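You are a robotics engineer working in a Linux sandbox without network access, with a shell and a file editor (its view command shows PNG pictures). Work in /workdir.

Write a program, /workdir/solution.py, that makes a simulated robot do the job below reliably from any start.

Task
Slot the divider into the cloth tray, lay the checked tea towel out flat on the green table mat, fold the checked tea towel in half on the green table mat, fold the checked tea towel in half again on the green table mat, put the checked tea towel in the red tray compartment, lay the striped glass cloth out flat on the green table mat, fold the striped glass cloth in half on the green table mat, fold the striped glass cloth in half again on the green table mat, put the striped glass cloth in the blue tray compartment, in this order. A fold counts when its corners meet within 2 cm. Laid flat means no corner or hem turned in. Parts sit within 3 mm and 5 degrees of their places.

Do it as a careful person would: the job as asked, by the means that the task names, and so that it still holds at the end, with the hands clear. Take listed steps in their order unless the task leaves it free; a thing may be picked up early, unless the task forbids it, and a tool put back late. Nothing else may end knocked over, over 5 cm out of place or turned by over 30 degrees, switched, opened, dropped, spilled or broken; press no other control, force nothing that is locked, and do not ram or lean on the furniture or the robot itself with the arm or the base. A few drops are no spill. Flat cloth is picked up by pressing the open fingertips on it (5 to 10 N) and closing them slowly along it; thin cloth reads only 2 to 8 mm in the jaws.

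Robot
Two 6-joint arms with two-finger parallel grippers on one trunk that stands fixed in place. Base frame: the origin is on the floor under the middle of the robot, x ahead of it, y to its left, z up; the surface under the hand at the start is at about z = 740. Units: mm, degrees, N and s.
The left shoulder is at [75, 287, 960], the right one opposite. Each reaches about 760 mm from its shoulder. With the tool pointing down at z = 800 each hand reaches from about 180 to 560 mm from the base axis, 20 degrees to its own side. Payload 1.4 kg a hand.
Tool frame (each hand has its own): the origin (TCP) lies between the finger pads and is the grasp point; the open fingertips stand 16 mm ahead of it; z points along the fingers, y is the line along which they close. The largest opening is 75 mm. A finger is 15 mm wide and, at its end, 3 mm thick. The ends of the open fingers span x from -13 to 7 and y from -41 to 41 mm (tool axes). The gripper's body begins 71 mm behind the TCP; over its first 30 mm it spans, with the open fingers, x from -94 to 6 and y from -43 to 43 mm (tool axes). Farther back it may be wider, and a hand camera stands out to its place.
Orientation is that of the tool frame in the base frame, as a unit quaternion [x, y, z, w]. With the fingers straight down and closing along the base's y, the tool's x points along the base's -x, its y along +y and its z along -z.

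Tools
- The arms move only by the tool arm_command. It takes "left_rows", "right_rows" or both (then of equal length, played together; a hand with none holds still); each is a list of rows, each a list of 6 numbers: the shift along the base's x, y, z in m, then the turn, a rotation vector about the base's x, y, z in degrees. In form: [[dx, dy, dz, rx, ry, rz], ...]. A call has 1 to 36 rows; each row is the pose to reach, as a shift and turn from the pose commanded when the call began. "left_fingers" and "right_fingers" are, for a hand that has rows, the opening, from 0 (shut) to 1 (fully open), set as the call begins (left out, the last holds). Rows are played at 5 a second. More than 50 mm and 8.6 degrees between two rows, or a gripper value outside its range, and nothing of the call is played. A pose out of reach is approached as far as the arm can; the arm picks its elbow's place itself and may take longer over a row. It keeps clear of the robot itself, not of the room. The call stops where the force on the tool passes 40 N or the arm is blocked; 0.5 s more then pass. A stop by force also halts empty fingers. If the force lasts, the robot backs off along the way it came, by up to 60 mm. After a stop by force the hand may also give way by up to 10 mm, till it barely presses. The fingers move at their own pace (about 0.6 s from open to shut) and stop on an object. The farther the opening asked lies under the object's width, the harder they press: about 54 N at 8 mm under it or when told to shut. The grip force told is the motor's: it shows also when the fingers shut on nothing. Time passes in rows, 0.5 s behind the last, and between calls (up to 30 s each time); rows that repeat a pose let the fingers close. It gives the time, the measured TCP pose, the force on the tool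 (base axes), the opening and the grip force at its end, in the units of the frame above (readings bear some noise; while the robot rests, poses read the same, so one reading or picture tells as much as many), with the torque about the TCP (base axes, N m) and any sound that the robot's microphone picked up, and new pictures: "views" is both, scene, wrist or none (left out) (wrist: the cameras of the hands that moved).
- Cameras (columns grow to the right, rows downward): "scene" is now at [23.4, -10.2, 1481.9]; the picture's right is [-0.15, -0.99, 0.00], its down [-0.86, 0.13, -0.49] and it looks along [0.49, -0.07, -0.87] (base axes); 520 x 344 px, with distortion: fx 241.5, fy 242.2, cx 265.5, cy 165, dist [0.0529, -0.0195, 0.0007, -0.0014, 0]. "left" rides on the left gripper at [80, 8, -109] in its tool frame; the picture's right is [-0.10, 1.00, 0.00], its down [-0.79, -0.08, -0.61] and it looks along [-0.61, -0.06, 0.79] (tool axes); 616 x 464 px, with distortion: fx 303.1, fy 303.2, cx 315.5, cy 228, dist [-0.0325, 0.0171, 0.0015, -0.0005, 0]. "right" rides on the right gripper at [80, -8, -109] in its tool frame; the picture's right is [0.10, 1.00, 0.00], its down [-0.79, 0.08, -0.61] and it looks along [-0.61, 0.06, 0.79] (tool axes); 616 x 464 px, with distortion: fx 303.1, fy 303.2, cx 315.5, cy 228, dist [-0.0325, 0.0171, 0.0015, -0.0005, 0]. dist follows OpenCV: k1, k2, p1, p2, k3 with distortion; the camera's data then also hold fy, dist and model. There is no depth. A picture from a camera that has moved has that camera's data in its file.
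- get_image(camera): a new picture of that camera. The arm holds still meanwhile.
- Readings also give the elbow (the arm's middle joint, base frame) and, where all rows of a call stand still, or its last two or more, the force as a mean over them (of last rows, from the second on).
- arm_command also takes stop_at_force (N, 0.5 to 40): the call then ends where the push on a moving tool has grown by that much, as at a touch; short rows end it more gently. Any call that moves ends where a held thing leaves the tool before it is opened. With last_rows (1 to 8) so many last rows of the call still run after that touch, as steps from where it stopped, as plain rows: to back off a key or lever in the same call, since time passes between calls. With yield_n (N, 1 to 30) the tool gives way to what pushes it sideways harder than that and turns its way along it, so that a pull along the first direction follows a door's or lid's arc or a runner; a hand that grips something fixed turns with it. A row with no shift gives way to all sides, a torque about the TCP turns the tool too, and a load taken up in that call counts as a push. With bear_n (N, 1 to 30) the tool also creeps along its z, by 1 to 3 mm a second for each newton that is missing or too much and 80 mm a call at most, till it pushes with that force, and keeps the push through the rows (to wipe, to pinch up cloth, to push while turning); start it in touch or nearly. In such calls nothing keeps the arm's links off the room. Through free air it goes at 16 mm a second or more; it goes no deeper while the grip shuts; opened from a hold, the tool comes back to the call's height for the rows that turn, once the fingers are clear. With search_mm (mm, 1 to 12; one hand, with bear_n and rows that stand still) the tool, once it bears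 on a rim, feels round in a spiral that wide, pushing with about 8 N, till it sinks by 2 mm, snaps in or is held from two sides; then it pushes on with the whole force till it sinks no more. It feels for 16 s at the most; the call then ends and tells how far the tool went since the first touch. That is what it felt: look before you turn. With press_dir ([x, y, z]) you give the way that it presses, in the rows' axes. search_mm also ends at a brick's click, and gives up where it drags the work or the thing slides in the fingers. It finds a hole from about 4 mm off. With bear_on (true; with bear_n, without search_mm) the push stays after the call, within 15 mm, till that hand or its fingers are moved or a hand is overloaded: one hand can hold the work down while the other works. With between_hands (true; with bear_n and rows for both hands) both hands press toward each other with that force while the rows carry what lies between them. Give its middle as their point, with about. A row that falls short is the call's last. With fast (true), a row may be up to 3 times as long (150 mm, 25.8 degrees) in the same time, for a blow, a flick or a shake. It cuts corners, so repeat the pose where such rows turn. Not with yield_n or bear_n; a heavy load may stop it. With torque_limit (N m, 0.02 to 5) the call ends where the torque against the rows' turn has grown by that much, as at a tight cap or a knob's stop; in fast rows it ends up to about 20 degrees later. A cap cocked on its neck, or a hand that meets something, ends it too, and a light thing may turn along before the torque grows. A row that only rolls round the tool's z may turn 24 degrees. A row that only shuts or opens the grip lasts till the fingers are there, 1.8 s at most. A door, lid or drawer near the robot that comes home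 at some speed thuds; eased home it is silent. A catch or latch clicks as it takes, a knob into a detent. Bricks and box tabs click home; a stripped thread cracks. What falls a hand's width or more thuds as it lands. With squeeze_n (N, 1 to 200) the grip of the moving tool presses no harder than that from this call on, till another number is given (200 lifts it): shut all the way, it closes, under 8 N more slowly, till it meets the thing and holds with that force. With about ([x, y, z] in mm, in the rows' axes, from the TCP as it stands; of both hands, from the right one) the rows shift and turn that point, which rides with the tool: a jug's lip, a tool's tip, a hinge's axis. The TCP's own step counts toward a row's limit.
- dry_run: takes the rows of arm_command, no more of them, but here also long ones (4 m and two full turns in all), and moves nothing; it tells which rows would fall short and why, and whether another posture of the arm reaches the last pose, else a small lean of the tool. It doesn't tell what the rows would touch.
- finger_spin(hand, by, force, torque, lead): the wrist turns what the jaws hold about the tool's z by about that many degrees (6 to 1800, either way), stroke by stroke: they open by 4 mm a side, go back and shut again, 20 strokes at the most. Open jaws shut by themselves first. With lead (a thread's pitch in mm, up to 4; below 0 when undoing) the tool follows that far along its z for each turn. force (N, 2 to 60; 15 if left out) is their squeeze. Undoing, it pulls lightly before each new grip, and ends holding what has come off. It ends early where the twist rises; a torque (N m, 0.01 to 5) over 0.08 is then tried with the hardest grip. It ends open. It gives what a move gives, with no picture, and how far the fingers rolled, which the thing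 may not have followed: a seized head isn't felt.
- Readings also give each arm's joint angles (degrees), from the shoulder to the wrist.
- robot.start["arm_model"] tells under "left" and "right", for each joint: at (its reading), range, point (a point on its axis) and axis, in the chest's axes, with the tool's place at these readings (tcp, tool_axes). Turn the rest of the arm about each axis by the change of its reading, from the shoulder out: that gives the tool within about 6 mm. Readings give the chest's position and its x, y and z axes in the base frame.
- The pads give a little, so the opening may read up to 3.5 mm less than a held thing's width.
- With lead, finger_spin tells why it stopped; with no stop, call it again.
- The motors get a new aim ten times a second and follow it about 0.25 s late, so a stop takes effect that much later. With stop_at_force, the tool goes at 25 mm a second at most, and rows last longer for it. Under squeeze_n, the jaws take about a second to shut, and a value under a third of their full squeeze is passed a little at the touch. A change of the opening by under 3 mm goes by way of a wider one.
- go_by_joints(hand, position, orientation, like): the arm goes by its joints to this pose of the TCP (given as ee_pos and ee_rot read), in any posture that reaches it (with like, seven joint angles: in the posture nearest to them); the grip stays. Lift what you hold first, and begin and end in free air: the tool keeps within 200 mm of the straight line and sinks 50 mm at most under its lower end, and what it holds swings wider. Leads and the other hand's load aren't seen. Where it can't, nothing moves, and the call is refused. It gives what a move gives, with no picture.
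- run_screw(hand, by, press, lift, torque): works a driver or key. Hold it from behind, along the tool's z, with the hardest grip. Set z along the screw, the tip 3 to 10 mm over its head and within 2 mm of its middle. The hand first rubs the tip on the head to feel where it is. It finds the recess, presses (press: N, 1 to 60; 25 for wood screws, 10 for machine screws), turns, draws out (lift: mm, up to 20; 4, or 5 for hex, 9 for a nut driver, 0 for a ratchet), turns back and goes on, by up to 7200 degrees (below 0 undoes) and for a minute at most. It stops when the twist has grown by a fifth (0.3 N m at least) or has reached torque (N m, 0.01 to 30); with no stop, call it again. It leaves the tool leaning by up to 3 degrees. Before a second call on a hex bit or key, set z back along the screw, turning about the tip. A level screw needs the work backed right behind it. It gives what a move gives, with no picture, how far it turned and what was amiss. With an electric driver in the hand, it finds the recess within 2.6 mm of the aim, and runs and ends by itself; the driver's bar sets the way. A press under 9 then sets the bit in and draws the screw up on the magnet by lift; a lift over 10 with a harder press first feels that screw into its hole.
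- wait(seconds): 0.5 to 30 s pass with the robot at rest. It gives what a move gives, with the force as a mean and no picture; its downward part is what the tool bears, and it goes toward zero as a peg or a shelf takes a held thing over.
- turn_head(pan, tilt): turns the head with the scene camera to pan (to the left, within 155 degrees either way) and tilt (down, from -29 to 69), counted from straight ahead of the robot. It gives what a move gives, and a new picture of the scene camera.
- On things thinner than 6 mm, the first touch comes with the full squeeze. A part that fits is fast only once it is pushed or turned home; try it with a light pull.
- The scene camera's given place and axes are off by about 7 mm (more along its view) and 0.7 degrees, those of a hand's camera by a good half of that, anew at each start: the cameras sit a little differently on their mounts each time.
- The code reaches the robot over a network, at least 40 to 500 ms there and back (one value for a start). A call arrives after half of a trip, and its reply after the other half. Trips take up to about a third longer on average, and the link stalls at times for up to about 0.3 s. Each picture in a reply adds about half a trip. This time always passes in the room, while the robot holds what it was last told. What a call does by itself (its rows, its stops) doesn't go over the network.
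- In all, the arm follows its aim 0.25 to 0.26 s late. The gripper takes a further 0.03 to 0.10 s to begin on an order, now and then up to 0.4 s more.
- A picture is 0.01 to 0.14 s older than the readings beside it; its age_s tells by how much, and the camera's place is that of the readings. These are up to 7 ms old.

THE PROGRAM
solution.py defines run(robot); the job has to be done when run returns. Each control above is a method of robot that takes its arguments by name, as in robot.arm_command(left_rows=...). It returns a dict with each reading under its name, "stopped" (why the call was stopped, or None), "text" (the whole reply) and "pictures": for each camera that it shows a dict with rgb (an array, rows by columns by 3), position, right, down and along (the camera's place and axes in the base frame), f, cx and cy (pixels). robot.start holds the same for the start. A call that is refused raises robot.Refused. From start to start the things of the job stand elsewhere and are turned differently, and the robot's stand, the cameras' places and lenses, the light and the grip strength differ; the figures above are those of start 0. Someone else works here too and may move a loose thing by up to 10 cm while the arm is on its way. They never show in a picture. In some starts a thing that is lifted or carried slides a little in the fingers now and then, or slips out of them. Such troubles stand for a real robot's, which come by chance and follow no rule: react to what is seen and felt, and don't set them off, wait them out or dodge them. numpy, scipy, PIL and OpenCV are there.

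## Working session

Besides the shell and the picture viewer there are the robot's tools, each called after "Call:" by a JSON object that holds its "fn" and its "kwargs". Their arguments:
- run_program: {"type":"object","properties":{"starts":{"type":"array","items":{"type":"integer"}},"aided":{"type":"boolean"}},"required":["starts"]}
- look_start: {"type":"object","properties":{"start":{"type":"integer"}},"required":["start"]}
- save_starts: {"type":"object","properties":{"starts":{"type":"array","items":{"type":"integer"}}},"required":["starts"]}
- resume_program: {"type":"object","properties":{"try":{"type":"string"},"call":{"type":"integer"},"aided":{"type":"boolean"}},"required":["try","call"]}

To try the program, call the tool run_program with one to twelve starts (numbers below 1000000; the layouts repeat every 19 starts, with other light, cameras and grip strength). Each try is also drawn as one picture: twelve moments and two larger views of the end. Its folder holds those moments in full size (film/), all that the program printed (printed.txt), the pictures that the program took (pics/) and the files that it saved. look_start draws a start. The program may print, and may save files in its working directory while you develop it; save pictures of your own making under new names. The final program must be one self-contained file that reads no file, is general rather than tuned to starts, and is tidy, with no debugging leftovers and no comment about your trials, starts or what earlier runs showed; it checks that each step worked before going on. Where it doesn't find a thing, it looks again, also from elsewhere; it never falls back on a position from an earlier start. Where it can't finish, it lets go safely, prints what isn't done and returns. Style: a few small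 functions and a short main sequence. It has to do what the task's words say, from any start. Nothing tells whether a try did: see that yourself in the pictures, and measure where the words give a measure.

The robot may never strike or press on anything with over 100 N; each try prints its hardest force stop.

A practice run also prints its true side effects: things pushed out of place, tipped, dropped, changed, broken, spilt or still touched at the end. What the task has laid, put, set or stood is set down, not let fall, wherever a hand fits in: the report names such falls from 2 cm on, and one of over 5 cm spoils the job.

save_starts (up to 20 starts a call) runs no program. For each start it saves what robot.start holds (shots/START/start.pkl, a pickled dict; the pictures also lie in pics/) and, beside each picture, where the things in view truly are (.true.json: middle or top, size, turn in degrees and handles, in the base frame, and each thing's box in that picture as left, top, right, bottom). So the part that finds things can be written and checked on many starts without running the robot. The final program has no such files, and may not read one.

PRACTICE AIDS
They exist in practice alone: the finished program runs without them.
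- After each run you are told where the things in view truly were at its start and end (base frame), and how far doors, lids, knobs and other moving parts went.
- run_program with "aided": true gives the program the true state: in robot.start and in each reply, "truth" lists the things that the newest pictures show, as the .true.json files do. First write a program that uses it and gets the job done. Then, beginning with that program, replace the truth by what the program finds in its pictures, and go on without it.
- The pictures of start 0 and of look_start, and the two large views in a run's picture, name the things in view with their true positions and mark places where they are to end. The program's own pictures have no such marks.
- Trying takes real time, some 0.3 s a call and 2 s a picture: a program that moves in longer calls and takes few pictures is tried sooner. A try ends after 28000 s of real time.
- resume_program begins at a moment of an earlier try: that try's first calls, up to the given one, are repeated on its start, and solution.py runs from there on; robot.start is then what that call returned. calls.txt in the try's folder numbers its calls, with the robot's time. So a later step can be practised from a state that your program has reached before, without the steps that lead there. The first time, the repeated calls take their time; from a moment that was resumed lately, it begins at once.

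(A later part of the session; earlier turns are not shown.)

```bash
cd /workdir && cat dev/p4_fold.py dev/p5_job.py
```

```text
# ---------------------------------------------------------------- handling cloth

# How far a turned hem springs when let go, by the size of the cloth: its left and its right corner on, and both to the left.
SPRING = {(400, 300): (6, -1, 5), (300, 200): (5, 5, -3), (280, 280): (-4, 4, 1), (280, 140): (1, 3, -3)}


def tip(xy, height, axes, push=0.0):
    """A pose given by its fingertips and their height over the mat."""
    return at(xy, MAT_Z + height) - axes @ TIP, axes, push


def stance(arm, xy, yaw=None, lean=0):
    """The most upright axes, from that lean on, with both fingertips level that reach a spot on the table."""
    for tried in range(lean, 48, 3):
        axes = facing(arm.bearing(xy) if yaw is None else yaw, tried)
        if arm.reaches(*tip(xy, 0, axes)[:2]):
            return axes
    raise Mishap("a spot on the cloth is out of reach")


def touch(rig, spots, opening, push):
    """Sets the open fingertips of {arm: (xy, axes)} on the cloth."""
    rig.move({arm: [tip(xy, 75, axes), tip(xy, 25, axes)] for arm, (xy, axes) in spots.items()},
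             fingers=dict.fromkeys(spots, opening), squeeze_n=200)
    rig.move({arm: [tip(xy, 8, axes)] for arm, (xy, axes) in spots.items()}, speed=50, hold=1)
    aims = {arm: xy + (arm.aim[0] - arm.pose[0])[:2] for arm, (xy, _) in spots.items()}
    rig.move({arm: [tip(aims[arm], 2, axes, push)] for arm, (_, axes) in spots.items()}, speed=50, hold=1)


def holding(arms):
    return all(arm.width > 0.45 for arm in arms)


def check_hold(arms):
    if not holding(arms):
        raise Mishap("the fingers hold no cloth")


def pinch(rig, spots, opening=50):
    """Bunches the cloth between the fingers."""
    for push in (7, 10):
        touch(rig, spots, opening, push)
        rig.grip(dict.fromkeys(spots, 0), squeeze=6, rows=6)
        rig.grip(dict.fromkeys(spots, 0), squeeze=50)
        spots = {arm: spot for arm, spot in spots.items() if arm.width < 1}
        if not spots:
            return
        rig.grip(dict.fromkeys(spots, opening))
    raise Mishap("the fingers catch too little cloth")


def sweep_off(rig, arms, way):
    """Eases the fingers open and draws them off a fold, upwards and along `way`."""
    poses = {arm: arm.aim for arm in arms}
    for ahead, height, opening, speed in ((6, 0, 18, 30), (36, 22, 18, 60), (42, 60, 45, 100)):
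        rig.move({arm: [(place + at(ahead * way, height), axes)] for arm, (place, axes) in poses.items()},
                 speed=speed, hold=int(height == 0), fingers=dict.fromkeys(arms, opening))


def unpinch(rig, spots, opening, ways):
    """Presses the pinches of {arm: (xy, axes)} down and opens them out along their ways."""
    rig.move({arm: [tip(xy, 1, axes, 5)] for arm, (xy, axes) in spots.items()}, speed=50, hold=1)
    rig.move({arm: [tip(xy + ways[arm], 1, axes, 5)] for arm, (xy, axes) in spots.items()},
             speed=120, hold=3, fingers=dict.fromkeys(spots, opening), squeeze_n=200)


def inset(corners, k, depth):
    return corners[k] + depth * (unit(corners[(k + 1) % 4] - corners[k]) + unit(corners[k - 1] - corners[k]))


def fetch(rig, corners, goal, depth, lift):
    """Draws the cloth towards the goal by its leading corner: lifted, or under the fingertips once its leading hem is straight."""
    other, k = np.argsort((goal - goal.mean(0)) @ (goal.mean(0) - corners.mean(0)))[2:]
    start, end, hem = inset(corners, k, depth), inset(goal, k, depth - (2 if lift else 6)), goal[k] - goal[other]
    straight = start if lift else start + unit(hem) * (np.linalg.norm(hem) + 15 - (corners[k] - corners[other]) @ unit(hem))
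    bend = np.array([start[0], end[1] + np.clip(start[1] - end[1], *np.multiply([-1, 1], (0.8 if lift else 1.2) * abs(end[0] - start[0])))])
    way = np.vstack([np.linspace(start, straight, 4)[1:-1], np.linspace(straight, bend, 5), np.linspace(bend, end, 7)[1:]])
    arm = rig.left if np.linalg.norm(start - rig.right.points[0, :2]) > 590 else rig.right
    way = [xy for xy in way if np.linalg.norm(xy - arm.points[0, :2]) < 620] or [start]
    axes = stance(arm, start)
    if lift:
        pinch(rig, {arm: (start, axes)})
        rig.move({arm: [tip(xy, 25, axes) for xy in way] + [tip(way[-1], 4, axes)]}, speed=150, hold=1)
        rig.grip({arm: 40})
    else:
        touch(rig, {arm: (start, axes)}, 8, 5)
        rig.move({arm: [tip(xy, 0, axes, 5) for xy in way]}, speed=110, hold=1)
        rig.move({arm: [raised(arm.pose, 40)]}, speed=100)


def stroke(rig, ways, push=4):
    """Slides the cloth under the fingertips, {arm: (from, to)}; hands that work close together lean apart."""
    axes = {arm: stance(arm, max(way, key=lambda xy: np.linalg.norm(xy - arm.points[0, :2])), arm.bearing(way[0]))
            for arm, way in ways.items()}
    if len(ways) == 2 and np.linalg.norm(np.subtract(*ways.values()), axis=1).min() < 235:
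        axes.update({arm: apart for arm, way in ways.items() for apart in [inwards(arm, 0, 180, 73)]
                     if all(arm.reaches(*tip(xy, 75, apart)[:2]) for xy in way)})
    touch(rig, {arm: (way[0], axes[arm]) for arm, way in ways.items()}, 8, push)
    rig.move({arm: [tip(way[1], 0, axes[arm], push)] for arm, way in ways.items()}, speed=70, hold=1)
    rig.move({arm: [raised(arm.pose, 40)] for arm in ways}, speed=100)


def smooth(rig, corners, goal, firmly):
    """Strokes the two corners that are the most amiss to their places, and a little outwards; firmly, those of a pleated hem."""
    amiss, short = goal - corners, sides_of(goal) - sides_of(corners)
    need = np.linalg.norm(amiss, axis=1) + (amiss * (goal - goal.mean(0))).sum(1) / 250
    pair, push, spread = max((NEAR, FAR, [1, 3], [2, 0]), key=lambda pair: need[pair].sum()), 4, 7
    if firmly and short[::2].max() > 12:
        pair, push, spread = FAR if short[0] > short[2] else NEAR, 7, 12
    ways = {}
    for arm, k, other in zip(rig.arms, pair, pair[::-1]):
        way = np.array([inset(corners, k, 12), inset(goal, k, 11) + spread * unit(goal[k] - goal[other])
                        + unit(amiss[k]) * min(4, np.linalg.norm(amiss[k]) / 2)])
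        too_far = np.linalg.norm(way - arm.points[0, :2], axis=1).max() - 630
        too_near = ((rig.edge[0] - way) @ towards(rig.edge[1])).max() + 15
        ways[arm] = way + (1.1 * max(too_far, 0) - max(too_near, 0)) * unit(goal[3] - goal[0])
    stroke(rig, ways, push)


def hang(rig, corners, goal, pair):
    """Lifts the cloth clear by two neighbouring corners and trails it down flat; by the far ones, in over the table's edge."""
    ahead, depth = unit(goal[0] - goal[3]), np.linalg.norm(goal[0] - goal[3]) - 20
    way, spots, ends = ahead if pair == FAR else -ahead, {}, {}
    width = min(np.linalg.norm(goal[0] - goal[1]), np.linalg.norm(np.subtract(*corners[pair])) + 25)
    middle = goal[pair].mean(0) - (max(20, depth - 300) if pair == FAR else 20) * way
    for arm, k, other in zip(rig.arms, pair, pair[::-1]):
        along = unit(corners[other] - corners[k])
        inward = left_of(along) * np.sign(left_of(along) @ (corners.mean(0) - corners[k]))
        spots[arm] = (xy := corners[k] + 38 * along + 24 * inward), stance(arm, xy, wrap(heading(inward), 180), 12)
        ends[arm] = middle + (width / 2 - 51) * arm.sign * left_of(ahead)

    def carry(*steps, **options):
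        rig.move({arm: [tip(xy - back * way, height, turn(at(-arm.sign * ahead, 0) * min(15, height // 15)) @ facing(heading(ahead), lean))
                        for back, height, lean in steps] for arm, xy in ends.items()}, **options)
        check_hold(ends)

    pinch(rig, spots, 40)
    rig.move({arm: [raised(arm.aim, 60)] for arm in ends}, speed=100)
    if pair == FAR:
        carry((0.6 * depth, depth + 40, 20), speed=170)
        carry((depth + 80, depth + 50, 12), (depth + 80, depth - 65, 12), (0.4 * depth, 50, 45), (50, 25, 45), (8, 10, 45), speed=150)
    else:
        carry((0.5 * depth, depth + 40, 12), speed=170)
        carry((depth + 30, depth + 30, 12), (depth, depth - 15, 12), (0.4 * depth, 50, 12), (50, 25, 0), (8, 10, 0), speed=150)
    axes = facing(heading(ahead), 45 if pair == FAR else 0)
    unpinch(rig, {arm: (xy, axes) for arm, xy in ends.items()}, 48, {arm: 22 * arm.sign * left_of(ahead) + 4 * way for arm in ends})
    rig.move({arm: [raised(arm.pose, 25), raised(arm.pose, 70)] for arm in ends}, speed=100, fingers=dict.fromkeys(ends, 60))


def slide(rig, start, end):
    """Slides the folded cloth over the mat under the right hand's spread fingertips, from one (xy, yaw) to another."""
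    arm = rig.right
    axes = stance(arm, max(start[0], end[0], key=lambda xy: np.linalg.norm(xy - arm.points[0, :2])), end[1])
    touch(rig, {arm: (start[0], turn([0, 0, start[1] - end[1]]) @ axes)}, 70, 4)
    lag = min(10, 4 + np.linalg.norm(end[0] - start[0]) / 3)
    axes = turn([0, 0, np.clip(end[1] - start[1], -3, 3)]) @ axes
    rig.move({arm: [tip(end[0] + lag * unit(end[0] - start[0]), 2, axes, 4)]}, speed=65, hold=1)
    rig.move({arm: [raised(arm.pose, 50)]}, speed=100)


def turn_round(rig, corners):
    """Turns the cloth a quarter turn to the left, by the mat's near edge, under one fingertip of each hand."""
    start, angle, ways = corners.mean(0), rig.mat_yaw + 90 - yaw_of(corners), {}
    middle = rig.mat[NEAR].mean(0) + (sides_of(corners).max() / 2 + 12) * towards(rig.mat_yaw) + 18 * towards(rig.mat_yaw + 90)
    for arm, k in zip(rig.arms, (1, 3)):
        spoke, ways[arm] = (corners[k] - start) * 0.7, []
        for share in np.linspace(0, 1.06, 7):
            xy = start + (middle - start) * min(1, 2 * share) + turn([0, 0, angle * share])[:2, :2] @ spoke
            ways[arm].append((xy, arm.leaned(at(xy, MAT_Z + 16), facing(angle * (share - 0.5) - 25 * arm.sign))))
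    touch(rig, {arm: way[0] for arm, way in ways.items()}, 8, 4)
    rig.move({arm: [tip(xy, 0, axes, 4) for xy, axes in way[1:]] for arm, way in ways.items()}, speed=70, hold=1)
    rig.move({arm: [raised(arm.pose, 40)] for arm in ways}, speed=100)


def inwards(arm, yaw, roll, slope=44, swing=0):
    """Axes that point at the other hand and down; from roll 0 to 180 the camera goes from the far to the near side."""
    return facing(yaw - arm.sign * (90 - swing), 90 - slope) @ turn([0, 0, -arm.sign * (roll - 90)])


def lower_tip(xy, height, axes, opening=0):
    """A pose given by the tip of its lower finger."""
    return tip(xy, height, axes)[0] + axes[:, 1] * np.sign(axes[2, 1]) * opening / 2, axes


def scoop(rig, spots):
    """Brings a finger of each hand up under the corners that jut over the table's edge, at {arm: xy}, and grips all layers."""
    yaw, grips = rig.edge[1], {}

    def pose(arm, ahead, aside, height, opening, roll):
        first_roll, swing, lowest = grips[arm]
        xy = spots[arm] + ahead * towards(yaw) + (aside if arm is rig.left else -0.86 * aside) * towards(yaw + 90)
        poses = [lower_tip(xy, max(height, lowest), inwards(arm, yaw, first_roll + roll, swing=swing + more), opening)
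                 for more in range(0, 20, 2)]
        return next((tried for tried in poses if arm.reaches(*tried)), poses[-1])

    def go(*steps, **options):
        stop = rig.play({arm: [pose(arm, *step) for step in steps] for arm in spots}, fingers=dict.fromkeys(spots, steps[-1][3]), **options)
        DBG.scooped(rig, spots)  #DBG
        if stop:
            rig.play({arm: [pose(arm, 0, 48, 0, 62, 6), pose(arm, 30, 55, 100, 62, 30)] for arm in spots}, fingers=dict.fromkeys(spots, 62))
            raise Mishap(stop)

    rig.grip(dict.fromkeys(spots, 75))
    for arm in spots:       # more roll clears the trunk, but lets the hand dip less before its upper finger meets the cloth
        for grips[arm] in ((40, 0, -23), (46, 0, -20), (52, -5, -18), (58, -12, -16)):
            if rig.can_follow(arm, [pose(arm, 30, 55, 100, 75, 30), pose(arm, -7, 42, -23, 75, 0), pose(arm, -5, 3, -23, 75, 0),
                                    pose(arm, -5, 0, -8, 52, 0)]):
                break
        DBG.say("GRIP", arm.side, grips[arm])  #DBG
    go((30, 55, 100, 75, 30), (-6, 44, 10, 75, 6), squeeze_n=200, hold=1)
    go((-5, 42, -23, 75, 0), (-5, 42, -23, 75, 0), (-4, 4, -23, 75, 0), speed=55)
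    go((-4, 2, -12, 66, 0), speed=40)
    go((-3, 0, -2, 52, 0), speed=40)
    go((-2, 0, 4, 30, 14), hold=1)
    go((-1, 0, 6, 0, 28), hold=3, squeeze_n=50)
    go((30, 0, 60, 0, 35), speed=80, hold=1)
    DBG.say("SCOOP", [a.width for a in spots])  #DBG


def corner_seen(view, mat, guess, ahead, outward, creased):
    """The cloth's far corner near the guess, or else the guess. A crease stands up, so there the hem is read beside it."""
    plan = Plan(view, MAT_Z + (6 if creased else 2), 0.8, (guess[0] - 50, guess[0] + 45, guess[1] - 62, guess[1] + 62))
    mask = blobs(ndi.binary_opening(~is_green(plan.rgb) & plan.seen & within(mat, plan.places, 10), iterations=2), 300)
    corner = max(plan.places[mask], key=(ahead + 1.5 * outward).dot, default=guess)
    if creased:
        offsets = plan.places[mask] - corner
        corner = corner + ahead * max(offsets[np.abs(offsets @ outward + 42) < 1] @ ahead, default=0)
    DBG.corner(plan, mask, guess, corner)  #DBG
    return corner if (np.abs(corner - guess + [3, 0]) < [44, 55]).all() else guess


def left_behind(rig, colour, spot):
    """Whether a layer of the cloth still lies by that spot of the table's edge."""
    plan = Plan(rig.look(), step=1.0, box=(spot[0] - 25, spot[0] + 8, spot[1] - 45, spot[1] + 20))
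    DBG.say("BEHIND", dyed(plan.rgb, colour).mean())  #DBG
    return dyed(plan.rgb, colour).mean() > 0.05


def fold(rig, colour, corners, size, deeper):
    """Takes the cloth's near corners at the table's edge and turns them over on to the far ones; where one slips, lays them back."""
    (point, yaw), along, doubled = rig.edge, towards(yaw_of(corners)), size[1] < 240
    drag, radius = max(15, size[0] - 280), size[0] / 2 - 23     # the lift draws the cloth nearer: a long one within reach
    thickness = dict(zip(rig.arms, (5, 11) if doubled else (2, 2)))
    starts, grips, targets = {}, {}, dict(zip(rig.arms, corners[FAR] - drag * along))
    for arm, corner, depth, run_on in zip(rig.arms, corners[NEAR], (23 + deeper * doubled, 19), SPRING[size]):
        jut = (point - corner) @ towards(yaw)
        starts[arm] = corner + jut * along - arm.sign * depth * left_of(along)
        grips[arm] = (jut + run_on) * along + (arm.sign * depth + SPRING[size][2]) * left_of(along)
        DBG.say("JUT", jut, starts[arm], targets[arm])  #DBG

    def carry(*steps, arms=rig.arms, opening=0, **options):
        moves = {arm: targets[arm] - grips[arm] - starts[arm] for arm in rig.arms}
        if doubled:                                             # so short a hem must not be stretched
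            moves[rig.right] += ((moves[rig.left] - moves[rig.right]) @ left_of(along) + 2) * left_of(along)
        stop = rig.play({arm: [lower_tip(starts[arm] + moves[arm] * share + arm.sign * out * left_of(along), height + thickness[arm],
                                         inwards(arm, heading(along), roll, slope), opening) for share, out, height, roll, slope in steps]
                         for arm in arms}, fingers=dict.fromkeys(arms, opening), **options)
        return not stop and holding(arms)

    def release(share, roll):
        for arm in rig.arms[::-1]:                              # one after the other, and steeply, so as not to drag the cloth along
            carry((share, 0, 9, roll, 36), (share, 2, 9, roll, 56), arms=[arm], opening=18, speed=60, squeeze_n=200)
            carry(*[(share, out, height, roll, 56) for out, height in ((4, 9), (18, 9), (36, 10), (48, 50))], arms=[arm], opening=32, speed=60)

    scoop(rig, starts)
    caught = holding(starts) and not (doubled and (rig.left.width < 1.7 or left_behind(rig, colour, starts[rig.left])))
    rise = (0.13, 0, 1.26 * radius, 80, 42) if drag > 50 else (0.26, 0, 0.7 * radius, 80, 42)
    arc = [(1 - back * radius / (2 * radius - drag), 0, height, roll, slope) for back, height, roll, slope in
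           ((0.95, 0.9 * radius, 110, 42), (0.45, 0.53 * radius, 150, 40), (0.34, 46, 166, 36))]
    if not (caught and carry(rise, *arc, speed=90, hold=2)):
        carry((0.15, 0, 70, 80, 42), (0.08, 0, 9, 60, 36), speed=90)
        release(0.08, 60)
        raise Mishap("a corner has slipped")
    for arm in starts:
        was = targets[arm]  #DBG
        targets[arm] = corner_seen(rig.look(arm), rig.mat, targets[arm], along, arm.sign * left_of(along), doubled and arm is rig.right)
        DBG.say("CORNER", targets[arm] - was, arm.pose[0] - arm.aim[0])  #DBG
    carry((0.97, 0, 25, 168, 36), (1, 0, 9, 172, 36), speed=70, hold=1)
    release(1, 172)


def take_edge(rig, edge, outward, axes, opening):
    """Pinches up a folded edge between a finger on the mat and one on the cloth; gives the spot that is held."""
    arm, spot = rig.right, edge - (opening - 14) * outward

    def tilted(width):
        return turn(min(10, np.degrees(3.2 / width)) * at(left_of(outward), 0)) @ axes

    touch(rig, {arm: (spot + opening / 2 * outward, tilted(opening))}, opening, 7)
    for width in np.arange(opening - 8, 9, -8):         # the finger on the cloth stays put, so that the layers do not roll
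        rig.play({arm: [tip(spot + (width / 2 - 4) * outward, 2, tilted(width), 7)]}, hold=1, fingers={arm: width}, squeeze_n=200)
    rig.grip({arm: 0}, squeeze=50)
    rig.move({arm: [tip(spot + 4 * outward, 20, axes)]}, speed=90)
    return spot + 4 * outward


def draw_in(rig, shape, place, yaw, opening, least):
    """Takes the folded cloth by its right edge, at least so thick, and draws it over the tray's wall to its place."""
    arm, way, outward = rig.right, towards(yaw - 90), towards(yaw_of(shape.corners) - 90)
    back, edge = shape.span(shape.middle, shape.middle + outward)
    end = place + way * (np.linalg.norm(edge - back) / 2 - opening + 29)
    axes = stance(arm, end, yaw)
    first = stance(arm, edge, yaw_of(shape.corners), round(np.degrees(np.arccos(-axes[2, 2]))))
    start = take_edge(rig, edge + 2 * outward, outward, first, opening)
    DBG.say("EDGE", arm.width)  #DBG
    if arm.width < least:
        rig.move({arm: [tip(start + 6 * outward, 8, first)]}, speed=60)
        sweep_off(rig, [arm], outward)
        raise Mishap("the fingers catch only some of the layers")
    leading = arm.leaned(at(start + 30 * outward, MAT_Z + 100), turn(45 * at(-left_of(way), 0)) @ axes)
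    DBG.say("LEAD", leading[:, 2])  #DBG
    rig.move({arm: [tip(start + 45 * outward, 85, leading), tip(end - 130 * way, 85, leading)]}, speed=90)
    check_hold([arm])
    rig.move({arm: [tip(end - 30 * way, 60, leading), tip(end, 30, axes), tip(end, 14, axes)]}, speed=90, hold=1)
    rig.grip({arm: 22})
    rig.move({arm: [tip(end + 24 * way, 16, axes), tip(end + 26 * way, 75, axes)]}, speed=60)
# ---------------------------------------------------------------- the job

def see(rig, colour, wide=False, jutting=False):
    """The outline of the cloth of that colour, with the hands out of the way."""
    def finder(view):
        plan = Plan(view)
        mask = cloth_mask(plan, rig.mat, colour)
        DBG.top(view, "top", res=1.6, box=(230, 740, -290, 330))  #DBG
        shape = None if mask is None else Shape(plan, mask, rig.mat)
        if shape and jutting:
            shape.find_hem(view, rig.edge)
        return shape

    rig.park(wide=wide)
    return search(rig, finder, colour + " cloth", rig.left)


def let_go(rig):
    """Sets down on the mat what the fingers hold, and opens them."""
    tips = {arm: arm.aim[0] + arm.aim[1] @ TIP for arm in rig.arms if 0.45 < arm.width < 15}
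    if tips and max(place[2] for place in tips.values()) > MAT_Z + 15:
        middle = np.mean(list(tips.values()), 0)
        shift = np.clip(middle[:2], rig.mat_centre - [60, 60], rig.mat_centre + [-20, 60]) - middle[:2]
        rig.play({arm: [tip(place[:2] + shift / 2, max(place[2] - MAT_Z, 90), facing(0, 12)), tip(place[:2] + shift, 12, facing(0, 24))]
                  for arm, place in tips.items()}, speed=120, hold=1)
    rig.grip(dict.fromkeys(rig.arms, 40))


def attempt(rig, step, *arguments):
    done = succeeds(step, rig, *arguments)
    if not done:
        let_go(rig)
    return done


def by_near_edge(rig, size):
    """The place on the mat for a cloth that measures `size` ahead and across."""
    return rectangle(rig.mat[NEAR].mean(0) + min(size[0] / 2 + 30, 216) * towards(rig.mat_yaw), rig.mat_yaw, size)


def lay_flat(rig, colour, size):
    """Works on the cloth till it lies flat by the mat's near edge; gives its outline and its size ahead and across."""
    remedies, faults = itertools.cycle([FAR, NEAR, None, NEAR, FAR, None]), []
    for step in range(22):
        shape = see(rig, colour, wide=step == 0)
        sides = sides_of(shape.corners)
        size = tuple(sorted(size, reverse=bool(step > 1 and sides[1::2].min() > 330 > sides[::2].max())))
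        goal, (corners, short) = by_near_edge(rig, size), shape.fit(size)
        placed = np.linalg.norm(corners - goal, axis=1).max() < 30 and within(rig.mat, corners, 4).all()
        fault = max(short.max(), (sides_of(goal) - sides).max())
        DBG.say("flat?", colour, f"on {shape.on_mat:.2f} area {shape.area / np.prod(size):.2f}", short.max(1), sides_of(shape.corners), (corners - goal).mean(0), yaw_of(corners), placed)  #DBG
        if placed and fault < 9 + min(len(faults), 6):
            return shape, size
        if shape.on_mat < 0.5:
            lift = max(size) > 300 or step % 4 == 3
            attempt(rig, fetch, shape.corners, goal + [0.18 * (goal.mean(0) - shape.middle)[0], size[1] / 3 - 90],
                    22 if lift else 17 + 9 * (step % 4), lift)
        elif len(faults) < (3 if shape.area > 0.62 * np.prod(size) else min(step, 1)) or 2 < len(faults) < 9 and (fault < 20 or fault < faults[-2] - 8):
            faults.append(fault)
            attempt(rig, smooth, shape.corners, corners if placed else goal, len(faults) > 2)
        else:
            pair, faults = next(remedies), []
            attempt(rig, *((hang, shape.corners, goal, pair) if pair else (turn_round, shape.corners)))
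    raise Trouble("it would not lie flat")


def fold_at_edge(rig, colour, corners, size, deeper):
    """Slides the cloth till its near hem juts a little over the table's edge, well clear of the tray, and folds it there."""
    point, yaw = rig.edge
    ahead, aside, wide = towards(yaw), towards(yaw + 90), size[1] > 240
    point = point + (35 + deeper if wide else 18) * aside
    juts, lags = ([21, 20], [15, 12]) if wide else ([23.5, 21.5], [9, 7])
    for slack in (4, 4, 4.5, 6, 9):
        hem, lie = corners[NEAR], yaw_of(corners)
        surplus, shift = (point - hem) @ ahead - juts, (point - hem.mean(0)) @ aside
        DBG.say("JUTS", (point - hem) @ ahead, lie, shift)  #DBG
        if np.abs(surplus).max() < slack and -20 < shift < 5 + slack:
            return fold(rig, colour, corners, size, deeper)
        ways, inward = {}, 170 if surplus.sum() > 0 else 50 if wide else 58        # cloth follows a pull, but not a push
        for arm, corner, back, lag in zip(rig.arms, hem, surplus, lags):
            start = corner + inward * towards(lie) - 25 * arm.sign * towards(lie + 90)
            way = back * ahead + (shift + 3 * arm.sign) * aside * (abs(shift + 5) + np.abs(surplus).min() > 14)
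            ways[arm] = start, start + way + min(lag if back < 0 else 11, 4 * np.linalg.norm(way)) * unit(way)
        stroke(rig, ways)
        corners = see(rig, colour, jutting=True).corners
    raise Mishap("the hem will not lie along the table's edge")


def square_up(rig, colour, shape, size):
    """Strokes out the pleats and the slant that handling has left in an unfolded cloth; gives its outline."""
    for _ in range(4):
        if sides_of(shape.corners)[::2].min() > size[1] - 15 and abs(yaw_of(shape.corners) - rig.mat_yaw) < 5:
            break
        goal = rectangle(shape.middle, rig.mat_yaw, size)
        attempt(rig, smooth, shape.corners, goal if within(rig.mat, goal).all() else by_near_edge(rig, size), True)
        shape = see(rig, colour)
        DBG.spreaded(rig, colour, shape, size)  #DBG
    return shape


def fold_in_half(rig, colour, shape, size):
    """Folds the cloth, which measures `size` ahead and across, so as to halve its long side; gives its new outline, or None."""
    long, short = max(size), min(size)
    for tried in range(4):
        if size[1] > size[0] and np.diff(sides_of(shape.corners))[::2].sum() < 0:
            attempt(rig, turn_round, shape.corners)
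            shape = see(rig, colour)
            DBG.turned(rig, colour, shape, size[::-1])  #DBG
        if short > 240:
            shape = square_up(rig, colour, shape, (long, short))
        if shape.matches((long, short), 30):
            folded = attempt(rig, fold_at_edge, colour, shape.corners, (long, short), 3 * tried)
            shape = see(rig, colour, jutting=not folded)
            if folded:
                DBG.folded(rig, colour, shape, (long / 2, short))  #DBG
                return shape
    return None


def is_even(shape, size):
    """Whether the outline is that of a fold with its corners together."""
    return shape.matches(size, 22) and sides_of(shape.corners)[1::2].mean() < size[0] + 14


def fold_twice(rig, colour, size):
    """Lays the cloth flat and folds it twice, starting over where that fails; gives its outline and whether it is even."""
    long, short = max(size), min(size)
    for _ in range(2):
        shape, size = lay_flat(rig, colour, size)
        DBG.mark(rig, "flat" + colour)  #DBG
        half = fold_in_half(rig, colour, shape, size)
        quarter = half and is_even(half, (long / 2, short)) and fold_in_half(rig, colour, half, (long // 2, short))
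        if quarter:
            return quarter, is_even(quarter, (short / 2, long / 2))
    raise Trouble("it would not fold")


def overhang(view, place, yaw, colour):
    """Where the cloth lies out over its compartment's walls, or None."""
    plan = Plan(view, RIM_Z, box=(place[0] - 160, place[0] + 160, place[1] - 130, place[1] + 300))
    outside = blobs(dyed(plan.rgb, colour, 1.6) & ~within(rectangle(place, yaw, FLOOR_SIZE), plan.places, -10), 15)
    DBG.say("OVER", outside.sum() * 4)  #DBG
    DBG.img("over", np.where(outside[..., None], [0, 255, 255], plan.rgb).astype(np.uint8)[::-1, ::-1])  #DBG
    return plan.places[outside].mean(0) if outside.sum() * plan.step ** 2 > 400 else None


def put_away(rig, colour, shape, free):
    """Brings the folded cloth level with its compartment and draws it in."""
    rig.park(wide=True)
    tray = search(rig, lambda view: spot_tray(view, rig.mat_yaw, free), "tray", rig.right)
    place, yaw = (tray[0] + tray[1][:, 0] * FLOOR_AT[colour])[:2], heading(tray[1][:, 0])
    for opening, least in ((60 if shape.area > 25000 else 52, 2.6), (64, 2.6), (64, 0.5)):
        if abs((shape.middle - place) @ towards(yaw)) > 25 or (shape.middle - place) @ towards(yaw + 90) < 270:
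            attempt(rig, slide, (shape.corners.mean(0), yaw_of(shape.corners)), (place + 300 * towards(yaw + 90), yaw))
            shape = see(rig, colour)
        if attempt(rig, draw_in, shape, place, yaw, opening, least):
            break
        shape = see(rig, colour)
    else:
        raise Trouble("it cannot be taken up")
    DBG.put(rig, place, yaw, colour)  #DBG
    for _ in range(4):
        rig.park(wide=True)
        rest = overhang(rig.look(), place, yaw, colour)
        if rest is None:
            return
        attempt(rig, stroke, {rig.right: (place + 50 * unit(rest - place), place + 10 * unit(rest - place))})
    raise Trouble("it is not all in its compartment")


def run(robot):
    robot = DBG.wrap(robot)  #DBG
    rig, left_to_do = Rig(robot), ["the divider", "the checked tea towel", "the striped glass cloth"]
    try:
        rig.park(wide=True)
        find_mat(rig)
        for arm in rig.arms:
            calibrate(rig, arm)
            rig.park(wide=True)
        find_edge(rig)
        rig.park(wide=True)
        DBG.mark(rig, "cal")  #DBG
        slot_divider(rig)
        left_to_do.pop(0)
        for size, free in (((300, 400), ("red", "blue")), ((280, 280), ("blue",))):
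            shape, even = fold_twice(rig, free[0], size)
            if not even:
                print(f"Not done well: the second fold of {left_to_do[0]} is uneven.")
            put_away(rig, free[0], shape, free)
            left_to_do.pop(0)
    except (Trouble, Mishap) as trouble:
        let_go(rig)
        print(f"Not done: {', '.join(left_to_do)} ({trouble}).")
        DBG.say("TROUBLE", trouble)  #DBG
    rig.park(wide=True)
```

Call:
{"fn": "run_program", "kwargs": {"starts": [290,291,292,293,294,295,296,297,298,299,300,301]}}

```text
start 290: the program ran to its end; ended at 692 s after 384 calls; force stops 0; side effects: striped cloth is still touched; picture: runs/091_start290/film.png
truly, at the start (base frame, mm): cloth tray middle [537.0, -426.0, 760.0], turned -89.0 degrees; tray divider middle [466.0, -266.0, 766.0], turned -1.0 degrees; checked tea towel middle [607.0, 301.0, 754.0]; green table mat top [575.0, -30.0, 741.0], turned -90.0 degrees; red tray compartment top [635.0, -424.0, 746.0], turned -89.0 degrees; striped glass cloth middle [398.0, 305.0, 750.0]; blue tray compartment top [439.0, -429.0, 746.0], turned -89.0 degrees
truly, at the end (base frame, mm): cloth tray middle [537.0, -426.0, 760.0], turned -89.0 degrees; tray divider middle [537.0, -426.0, 772.0], turned -89.0 degrees; checked tea towel middle [632.0, -426.0, 752.0]; green table mat top [575.0, -30.0, 741.0], turned -90.0 degrees; striped glass cloth middle [415.0, -134.0, 747.0]; blue tray compartment top [439.0, -428.0, 746.0], turned -89.0 degrees
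truly, parts that move: brown carton left top flap turns from 90 (shut) to 0 (open) degrees: 0 at the start, 0 to 0 on the way, 0 at the end; brown carton left wall turns from 90 (shut) to 0 (open) degrees: 2 at the start, 2 to 2 on the way, 2 at the end
insert_divider: the divider's end rests on the rim

start 291: the program ran to its end; ended at 670 s after 366 calls; force stops 0; side effects: striped cloth is still touched; picture: runs/091_start291/film.png
truly, at the start (base frame, mm): cloth tray middle [505.0, -422.0, 760.0], turned -91.0 degrees; tray divider middle [475.0, -267.0, 766.0], turned 0.0 degrees; checked tea towel middle [607.0, 301.0, 754.0]; green table mat top [575.0, -30.0, 741.0], turned -90.0 degrees; red tray compartment top [603.0, -424.0, 746.0], turned -91.0 degrees; striped glass cloth middle [398.0, 305.0, 750.0]; blue tray compartment top [407.0, -419.0, 746.0], turned -91.0 degrees
truly, at the end (base frame, mm): cloth tray middle [505.0, -422.0, 760.0], turned -91.0 degrees; tray divider middle [505.0, -421.0, 772.0], turned -92.0 degrees; checked tea towel middle [610.0, -426.0, 752.0]; green table mat top [575.0, -30.0, 741.0], turned -90.0 degrees; striped glass cloth middle [458.0, -31.0, 748.0]
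truly, parts that move: brown carton left top flap turns from 90 (shut) to 0 (open) degrees: 0 at the start, 0 to 0 on the way, 0 at the end; brown carton left wall turns from 90 (shut) to 0 (open) degrees: 2 at the start, 2 to 2 on the way, 2 at the end

start 292: the program ran to its end; ended at 673 s after 348 calls; force stops 0; side effects: none; picture: runs/091_start292/film.png
truly, at the start (base frame, mm): cloth tray middle [523.0, -425.0, 760.0], turned -89.0 degrees; tray divider middle [465.0, -271.0, 766.0], turned 2.0 degrees; checked tea towel middle [607.0, 301.0, 754.0]; green table mat top [575.0, -30.0, 741.0], turned -90.0 degrees; red tray compartment top [621.0, -424.0, 746.0], turned -89.0 degrees; striped glass cloth middle [398.0, 305.0, 750.0]; blue tray compartment top [425.0, -426.0, 746.0], turned -89.0 degrees
truly, at the end (base frame, mm): cloth tray middle [523.0, -425.0, 760.0], turned -89.0 degrees; tray divider middle [522.0, -424.0, 772.0], turned -89.0 degrees; checked tea towel middle [622.0, -426.0, 751.0]; green table mat top [575.0, -30.0, 741.0], turned -90.0 degrees; red tray compartment top [621.0, -424.0, 746.0], turned -89.0 degrees; striped glass cloth middle [455.0, -6.0, 747.0]; blue tray compartment top [425.0, -426.0, 746.0], turned -89.0 degrees; lemon curd jar middle [385.0, -660.0, 766.0], turned -90.0 degrees; shortbread box middle [505.0, -660.0, 756.0], turned 3.0 degrees; plum jam jar middle [375.0, -755.0, 766.0], turned -90.0 degrees
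truly, parts that move: brown carton left top flap turns from 90 (shut) to 0 (open) degrees: 0 at the start, 0 to 0 on the way, 0 at the end; brown carton left wall turns from 90 (shut) to 0 (open) degrees: 2 at the start, 2 to 2 on the way, 2 at the end

start 293: the program ran to its end; ended at 669 s after 375 calls; force stops 0; side effects: none; picture: runs/091_start293/film.png
truly, at the start (base frame, mm): cloth tray middle [573.0, -420.0, 760.0], turned -90.0 degrees; tray divider middle [467.0, -271.0, 766.0], turned 0.0 degrees; checked tea towel middle [607.0, 301.0, 754.0]; green table mat top [575.0, -30.0, 741.0], turned -90.0 degrees; red tray compartment top [671.0, -420.0, 746.0], turned -90.0 degrees; striped glass cloth middle [398.0, 305.0, 750.0]; blue tray compartment top [475.0, -421.0, 746.0], turned -90.0 degrees; lemon curd jar middle [385.0, -660.0, 766.0], turned -90.0 degrees; plum jam jar middle [375.0, -755.0, 766.0], turned -90.0 degrees; shortbread box middle [505.0, -660.0, 756.0], turned 3.0 degrees; fudge box middle [490.0, -750.0, 755.0], turned -4.0 degrees
truly, at the end (base frame, mm): cloth tray middle [573.0, -420.0, 760.0], turned -90.0 degrees; tray divider middle [573.0, -420.0, 772.0], turned -90.0 degrees; checked tea towel middle [674.0, -418.0, 751.0]; green table mat top [575.0, -30.0, 741.0], turned -90.0 degrees; red tray compartment top [671.0, -420.0, 746.0], turned -90.0 degrees; striped glass cloth middle [480.0, -433.0, 752.0]; blue tray compartment top [475.0, -421.0, 746.0], turned -90.0 degrees; lemon curd jar middle [385.0, -660.0, 766.0], turned -90.0 degrees; plum jam jar middle [375.0, -755.0, 766.0], turned -90.0 degrees; shortbread box middle [505.0, -660.0, 756.0], turned 3.0 degrees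; fudge box middle [490.0, -750.0, 755.0], turned -4.0 degrees
truly, parts that move: brown carton left top flap turns from 90 (shut) to 0 (open) degrees: 0 at the start, 0 to 0 on the way, 0 at the end; brown carton front top flap turns from 90 (shut) to 0 (open) degrees: 0 at the start, 0 to 0 on the way, 0 at the end; brown carton left wall turns from 90 (shut) to 0 (open) degrees: 2 at the start, 2 to 2 on the way, 2 at the end

start 294: the program ran to its end; ended at 755 s after 384 calls; force stops 0; side effects: none; picture: runs/091_start294/film.png
truly, at the start (base frame, mm): cloth tray middle [559.0, -421.0, 760.0], turned -90.0 degrees; tray divider middle [475.0, -267.0, 766.0], turned 0.0 degrees; checked tea towel middle [607.0, 301.0, 754.0]; green table mat top [575.0, -30.0, 741.0], turned -90.0 degrees; red tray compartment top [657.0, -421.0, 746.0], turned -90.0 degrees; striped glass cloth middle [397.0, 305.0, 750.0]; blue tray compartment top [461.0, -422.0, 746.0], turned -90.0 degrees; lemon curd jar middle [385.0, -660.0, 766.0], turned -90.0 degrees; plum jam jar middle [375.0, -755.0, 766.0], turned -90.0 degrees; shortbread box middle [505.0, -660.0, 756.0], turned 3.0 degrees; fudge box middle [490.0, -750.0, 755.0], turned -4.0 degrees
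truly, at the end (base frame, mm): cloth tray middle [559.0, -421.0, 760.0], turned -90.0 degrees; checked tea towel middle [663.0, -425.0, 752.0]; green table mat top [575.0, -30.0, 741.0], turned -90.0 degrees; red tray compartment top [657.0, -421.0, 746.0], turned -90.0 degrees; striped glass cloth middle [394.0, -18.0, 743.0]
truly, parts that move: brown carton left top flap turns from 90 (shut) to 0 (open) degrees: 0 at the start, 0 to 0 on the way, 0 at the end; brown carton left wall turns from 90 (shut) to 0 (open) degrees: 2 at the start, 2 to 2 on the way, 2 at the end
insert_divider: the divider's end rests on the rim
insert_divider: the divider's end rests on the rim
insert_divider: the divider's end rests on the rim

start 295: the program ran to its end; ended at 705 s after 376 calls; force stops 0; side effects: none; picture: runs/091_start295/film.png
truly, at the start (base frame, mm): cloth tray middle [544.0, -428.0, 760.0], turned -89.0 degrees; tray divider middle [487.0, -264.0, 766.0], turned 3.0 degrees; checked tea towel middle [607.0, 301.0, 754.0]; green table mat top [575.0, -30.0, 741.0], turned -90.0 degrees; red tray compartment top [642.0, -427.0, 746.0], turned -89.0 degrees; striped glass cloth middle [398.0, 305.0, 750.0]; blue tray compartment top [446.0, -430.0, 746.0], turned -89.0 degrees; lemon curd jar middle [385.0, -660.0, 766.0], turned -90.0 degrees; plum jam jar middle [375.0, -755.0, 766.0], turned -90.0 degrees; shortbread box middle [505.0, -660.0, 756.0], turned 3.0 degrees; fudge box middle [490.0, -750.0, 755.0], turned -4.0 degrees
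truly, at the end (base frame, mm): cloth tray middle [544.0, -428.0, 760.0], turned -89.0 degrees; tray divider middle [543.0, -427.0, 772.0], turned -89.0 degrees; checked tea towel middle [642.0, -433.0, 751.0]; green table mat top [575.0, -30.0, 741.0], turned -90.0 degrees; red tray compartment top [642.0, -427.0, 746.0], turned -89.0 degrees; striped glass cloth middle [457.0, -27.0, 747.0]
truly, parts that move: brown carton left top flap turns from 90 (shut) to 0 (open) degrees: 0 at the start, 0 to 0 on the way, 0 at the end; brown carton left wall turns from 90 (shut) to 0 (open) degrees: 2 at the start, 2 to 2 on the way, 2 at the end

start 296: the program ran to its end; ended at 665 s after 398 calls; force stops 0; side effects: none; picture: runs/091_start296/film.png
truly, at the start (base frame, mm): cloth tray middle [507.0, -418.0, 760.0], turned -91.0 degrees; tray divider middle [485.0, -262.0, 766.0], turned 2.0 degrees; checked tea towel middle [607.0, 301.0, 754.0]; green table mat top [575.0, -30.0, 741.0], turned -90.0 degrees; red tray compartment top [605.0, -419.0, 746.0], turned -91.0 degrees; striped glass cloth middle [398.0, 305.0, 750.0]; blue tray compartment top [409.0, -417.0, 746.0], turned -91.0 degrees; lemon curd jar middle [385.0, -660.0, 766.0], turned -90.0 degrees; plum jam jar middle [375.0, -755.0, 766.0], turned -90.0 degrees; shortbread box middle [505.0, -660.0, 756.0], turned 3.0 degrees; fudge box middle [490.0, -750.0, 755.0], turned -4.0 degrees
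truly, at the end (base frame, mm): cloth tray middle [507.0, -418.0, 760.0], turned -91.0 degrees; tray divider middle [507.0, -418.0, 772.0], turned -91.0 degrees; checked tea towel middle [616.0, -430.0, 751.0]; green table mat top [575.0, -30.0, 741.0], turned -90.0 degrees; red tray compartment top [605.0, -419.0, 746.0], turned -91.0 degrees; striped glass cloth middle [415.0, -420.0, 751.0]; blue tray compartment top [409.0, -417.0, 746.0], turned -91.0 degrees; lemon curd jar middle [385.0, -660.0, 766.0], turned -90.0 degrees; plum jam jar middle [375.0, -755.0, 766.0], turned -90.0 degrees; shortbread box middle [505.0, -660.0, 756.0], turned 3.0 degrees; fudge box middle [490.0, -750.0, 755.0], turned -4.0 degrees
truly, parts that move: brown carton left top flap turns from 90 (shut) to 0 (open) degrees: 0 at the start, 0 to 0 on the way, 0 at the end; brown carton left wall turns from 90 (shut) to 0 (open) degrees: 2 at the start, 2 to 2 on the way, 2 at the end

start 297: the program ran to its end; ended at 680 s after 373 calls; force stops 0; side effects: striped cloth is still touched; picture: runs/091_start297/film.png
truly, at the start (base frame, mm): cloth tray middle [505.0, -430.0, 760.0], turned -90.0 degrees; tray divider middle [456.0, -270.0, 766.0], turned 3.0 degrees; checked tea towel middle [607.0, 301.0, 754.0]; green table mat top [575.0, -30.0, 741.0], turned -90.0 degrees; red tray compartment top [603.0, -430.0, 746.0], turned -90.0 degrees; striped glass cloth middle [397.0, 305.0, 750.0]; blue tray compartment top [407.0, -430.0, 746.0], turned -90.0 degrees; lemon curd jar middle [385.0, -660.0, 766.0], turned -90.0 degrees; plum jam jar middle [375.0, -755.0, 766.0], turned -90.0 degrees; shortbread box middle [505.0, -660.0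, 756.0], turned 3.0 degrees; fudge box middle [490.0, -750.0, 755.0], turned -4.0 degrees
truly, at the end (base frame, mm): cloth tray middle [505.0, -430.0, 760.0], turned -90.0 degrees; tray divider middle [505.0, -429.0, 772.0], turned -90.0 degrees; checked tea towel middle [614.0, -432.0, 752.0]; green table mat top [575.0, -30.0, 741.0], turned -90.0 degrees; red tray compartment top [603.0, -430.0, 746.0], turned -90.0 degrees; striped glass cloth middle [395.0, -134.0, 746.0]; blue tray compartment top [407.0, -430.0, 746.0], turned -90.0 degrees
truly, parts that move: brown carton left top flap turns from 90 (shut) to 0 (open) degrees: 0 at the start, 0 to 0 on the way, 0 at the end; brown carton left wall turns from 90 (shut) to 0 (open) degrees: 2 at the start, 2 to 2 on the way, 2 at the end

start 298: the program ran to its end; ended at 627 s after 370 calls; force stops 0; side effects: striped cloth is still touched; picture: runs/091_start298/film.png
truly, at the start (base frame, mm): cloth tray middle [534.0, -419.0, 760.0], turned -91.0 degrees; tray divider middle [475.0, -267.0, 766.0], turned 0.0 degrees; checked tea towel middle [607.0, 301.0, 754.0]; green table mat top [575.0, -30.0, 741.0], turned -90.0 degrees; red tray compartment top [632.0, -420.0, 746.0], turned -91.0 degrees; striped glass cloth middle [398.0, 305.0, 750.0]; blue tray compartment top [436.0, -418.0, 746.0], turned -91.0 degrees; lemon curd jar middle [385.0, -660.0, 766.0], turned -90.0 degrees; plum jam jar middle [375.0, -755.0, 766.0], turned -90.0 degrees; shortbread box middle [505.0, -660.0, 756.0], turned 3.0 degrees; fudge box middle [490.0, -750.0, 755.0], turned -4.0 degrees
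truly, at the end (base frame, mm): cloth tray middle [534.0, -419.0, 760.0], turned -91.0 degrees; tray divider middle [534.0, -419.0, 772.0], turned -91.0 degrees; checked tea towel middle [639.0, -433.0, 752.0]; green table mat top [575.0, -30.0, 741.0], turned -90.0 degrees; red tray compartment top [632.0, -420.0, 746.0], turned -91.0 degrees; striped glass cloth middle [446.0, -424.0, 754.0]; blue tray compartment top [436.0, -418.0, 746.0], turned -91.0 degrees; shortbread box middle [505.0, -660.0, 756.0], turned 3.0 degrees; plum jam jar middle [375.0, -755.0, 766.0], turned -90.0 degrees; brown carton left wall middle [475.0, -905.0, 748.0], turned to 2.0 degrees (shut 90.0, open 0.0); brown carton left bottom flap middle [400.0, -905.0, 748.0], turned to 0.0 degrees (shut 90.0, open 0.0)
truly, parts that move: brown carton left top flap turns from 90 (shut) to 0 (open) degrees: 0 at the start, 0 to 0 on the way, 0 at the end; brown carton left wall turns from 90 (shut) to 0 (open) degrees: 2 at the start, 2 to 2 on the way, 2 at the end; brown carton left bottom flap turns from 90 (shut) to 0 (open) degrees: 0 at the start, 0 to 0 on the way, 0 at the end

start 299: the program ran to its end; ended at 622 s after 388 calls; force stops 0; side effects: none; picture: runs/091_start299/film.png
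truly, at the start (base frame, mm): cloth tray middle [529.0, -422.0, 760.0], turned -92.0 degrees; tray divider middle [475.0, -267.0, 766.0], turned 0.0 degrees; checked tea towel middle [607.0, 301.0, 754.0]; green table mat top [575.0, -30.0, 741.0], turned -90.0 degrees; red tray compartment top [627.0, -425.0, 746.0], turned -92.0 degrees; striped glass cloth middle [398.0, 305.0, 750.0]; blue tray compartment top [431.0, -419.0, 746.0], turned -92.0 degrees; lemon curd jar middle [385.0, -660.0, 766.0], turned -90.0 degrees; plum jam jar middle [375.0, -755.0, 766.0], turned -90.0 degrees; shortbread box middle [505.0, -660.0, 756.0], turned 3.0 degrees; fudge box middle [490.0, -750.0, 755.0], turned -4.0 degrees
truly, at the end (base frame, mm): cloth tray middle [529.0, -422.0, 760.0], turned -92.0 degrees; tray divider middle [528.0, -422.0, 772.0], turned -92.0 degrees; checked tea towel middle [629.0, -430.0, 752.0]; green table mat top [575.0, -30.0, 741.0], turned -90.0 degrees; red tray compartment top [627.0, -425.0, 746.0], turned -92.0 degrees; striped glass cloth middle [432.0, -430.0, 751.0]; blue tray compartment top [431.0, -419.0, 746.0], turned -92.0 degrees; lemon curd jar middle [385.0, -660.0, 766.0], turned -90.0 degrees; plum jam jar middle [375.0, -755.0, 766.0], turned -90.0 degrees; shortbread box middle [505.0, -660.0, 756.0], turned 3.0 degrees; fudge box middle [490.0, -750.0, 755.0], turned -4.0 degrees
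truly, parts that move: brown carton left top flap turns from 90 (shut) to 0 (open) degrees: 0 at the start, 0 to 0 on the way, 0 at the end; brown carton left wall turns from 90 (shut) to 0 (open) degrees: 2 at the start, 2 to 2 on the way, 2 at the end; brown carton left bottom flap turns from 90 (shut) to 0 (open) degrees: 0 at the start, 0 to 0 on the way, 0 at the end
insert_divider: the divider's end rests on the rim

start 300: the program ran to its end; ended at 668 s after 362 calls; force stops 0; side effects: striped cloth is still touched; picture: runs/091_start300/film.png
truly, at the start (base frame, mm): cloth tray middle [518.0, -425.0, 760.0], turned -89.0 degrees; tray divider middle [455.0, -270.0, 766.0], turned 1.0 degrees; checked tea towel middle [607.0, 301.0, 754.0]; green table mat top [575.0, -30.0, 741.0], turned -90.0 degrees; red tray compartment top [616.0, -423.0, 746.0], turned -89.0 degrees; striped glass cloth middle [398.0, 305.0, 750.0]; blue tray compartment top [420.0, -427.0, 746.0], turned -89.0 degrees; lemon curd jar middle [385.0, -660.0, 766.0], turned -90.0 degrees; plum jam jar middle [375.0, -755.0, 766.0], turned -90.0 degrees; shortbread box middle [505.0, -660.0, 756.0], turned 3.0 degrees; fudge box middle [490.0, -750.0, 755.0], turned -4.0 degrees; brown carton left bottom flap middle [400.0, -905.0, 748.0], turned to 0.0 degrees (shut 90.0, open 0.0)
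truly, at the end (base frame, mm): cloth tray middle [518.0, -425.0, 760.0], turned -89.0 degrees; tray divider middle [518.0, -424.0, 772.0], turned -89.0 degrees; checked tea towel middle [632.0, -423.0, 753.0]; green table mat top [575.0, -30.0, 741.0], turned -90.0 degrees; striped glass cloth middle [406.0, -129.0, 747.0]; blue tray compartment top [420.0, -427.0, 746.0], turned -89.0 degrees
truly, parts that move: brown carton left bottom flap turns from 90 (shut) to 0 (open) degrees: 0 at the start, 0 to 0 on the way, 0 at the end; brown carton left top flap turns from 90 (shut) to 0 (open) degrees: 0 at the start, 0 to 0 on the way, 0 at the end; brown carton left wall turns from 90 (shut) to 0 (open) degrees: 2 at the start, 2 to 2 on the way, 2 at the end

start 301: the program ran to its end; ended at 674 s after 392 calls; force stops 0; side effects: striped cloth is still touched; picture: runs/091_start301/film.png
truly, at the start (base frame, mm): cloth tray middle [505.0, -430.0, 760.0], turned -90.0 degrees; tray divider middle [450.0, -274.0, 766.0], turned 1.0 degrees; checked tea towel middle [607.0, 301.0, 754.0]; green table mat top [575.0, -30.0, 741.0], turned -90.0 degrees; red tray compartment top [603.0, -430.0, 746.0], turned -90.0 degrees; striped glass cloth middle [397.0, 305.0, 750.0]; blue tray compartment top [407.0, -430.0, 746.0], turned -90.0 degrees; lemon curd jar middle [385.0, -660.0, 766.0], turned -90.0 degrees; plum jam jar middle [375.0, -755.0, 766.0], turned -90.0 degrees; shortbread box middle [505.0, -660.0, 756.0], turned 3.0 degrees; fudge box middle [490.0, -750.0, 755.0], turned -4.0 degrees
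truly, at the end (base frame, mm): cloth tray middle [505.0, -430.0, 760.0], turned -90.0 degrees; tray divider middle [505.0, -429.0, 772.0], turned -90.0 degrees; checked tea towel middle [611.0, -441.0, 753.0]; green table mat top [575.0, -30.0, 741.0], turned -90.0 degrees; striped glass cloth middle [398.0, -130.0, 747.0]
truly, parts that move: brown carton left top flap turns from 90 (shut) to 0 (open) degrees: 0 at the start, 0 to 0 on the way, 0 at the end; brown carton left wall turns from 90 (shut) to 0 (open) degrees: 2 at the start, 2 to 2 on the way, 2 at the end
draw_in: the fingers catch only some of the layers
```

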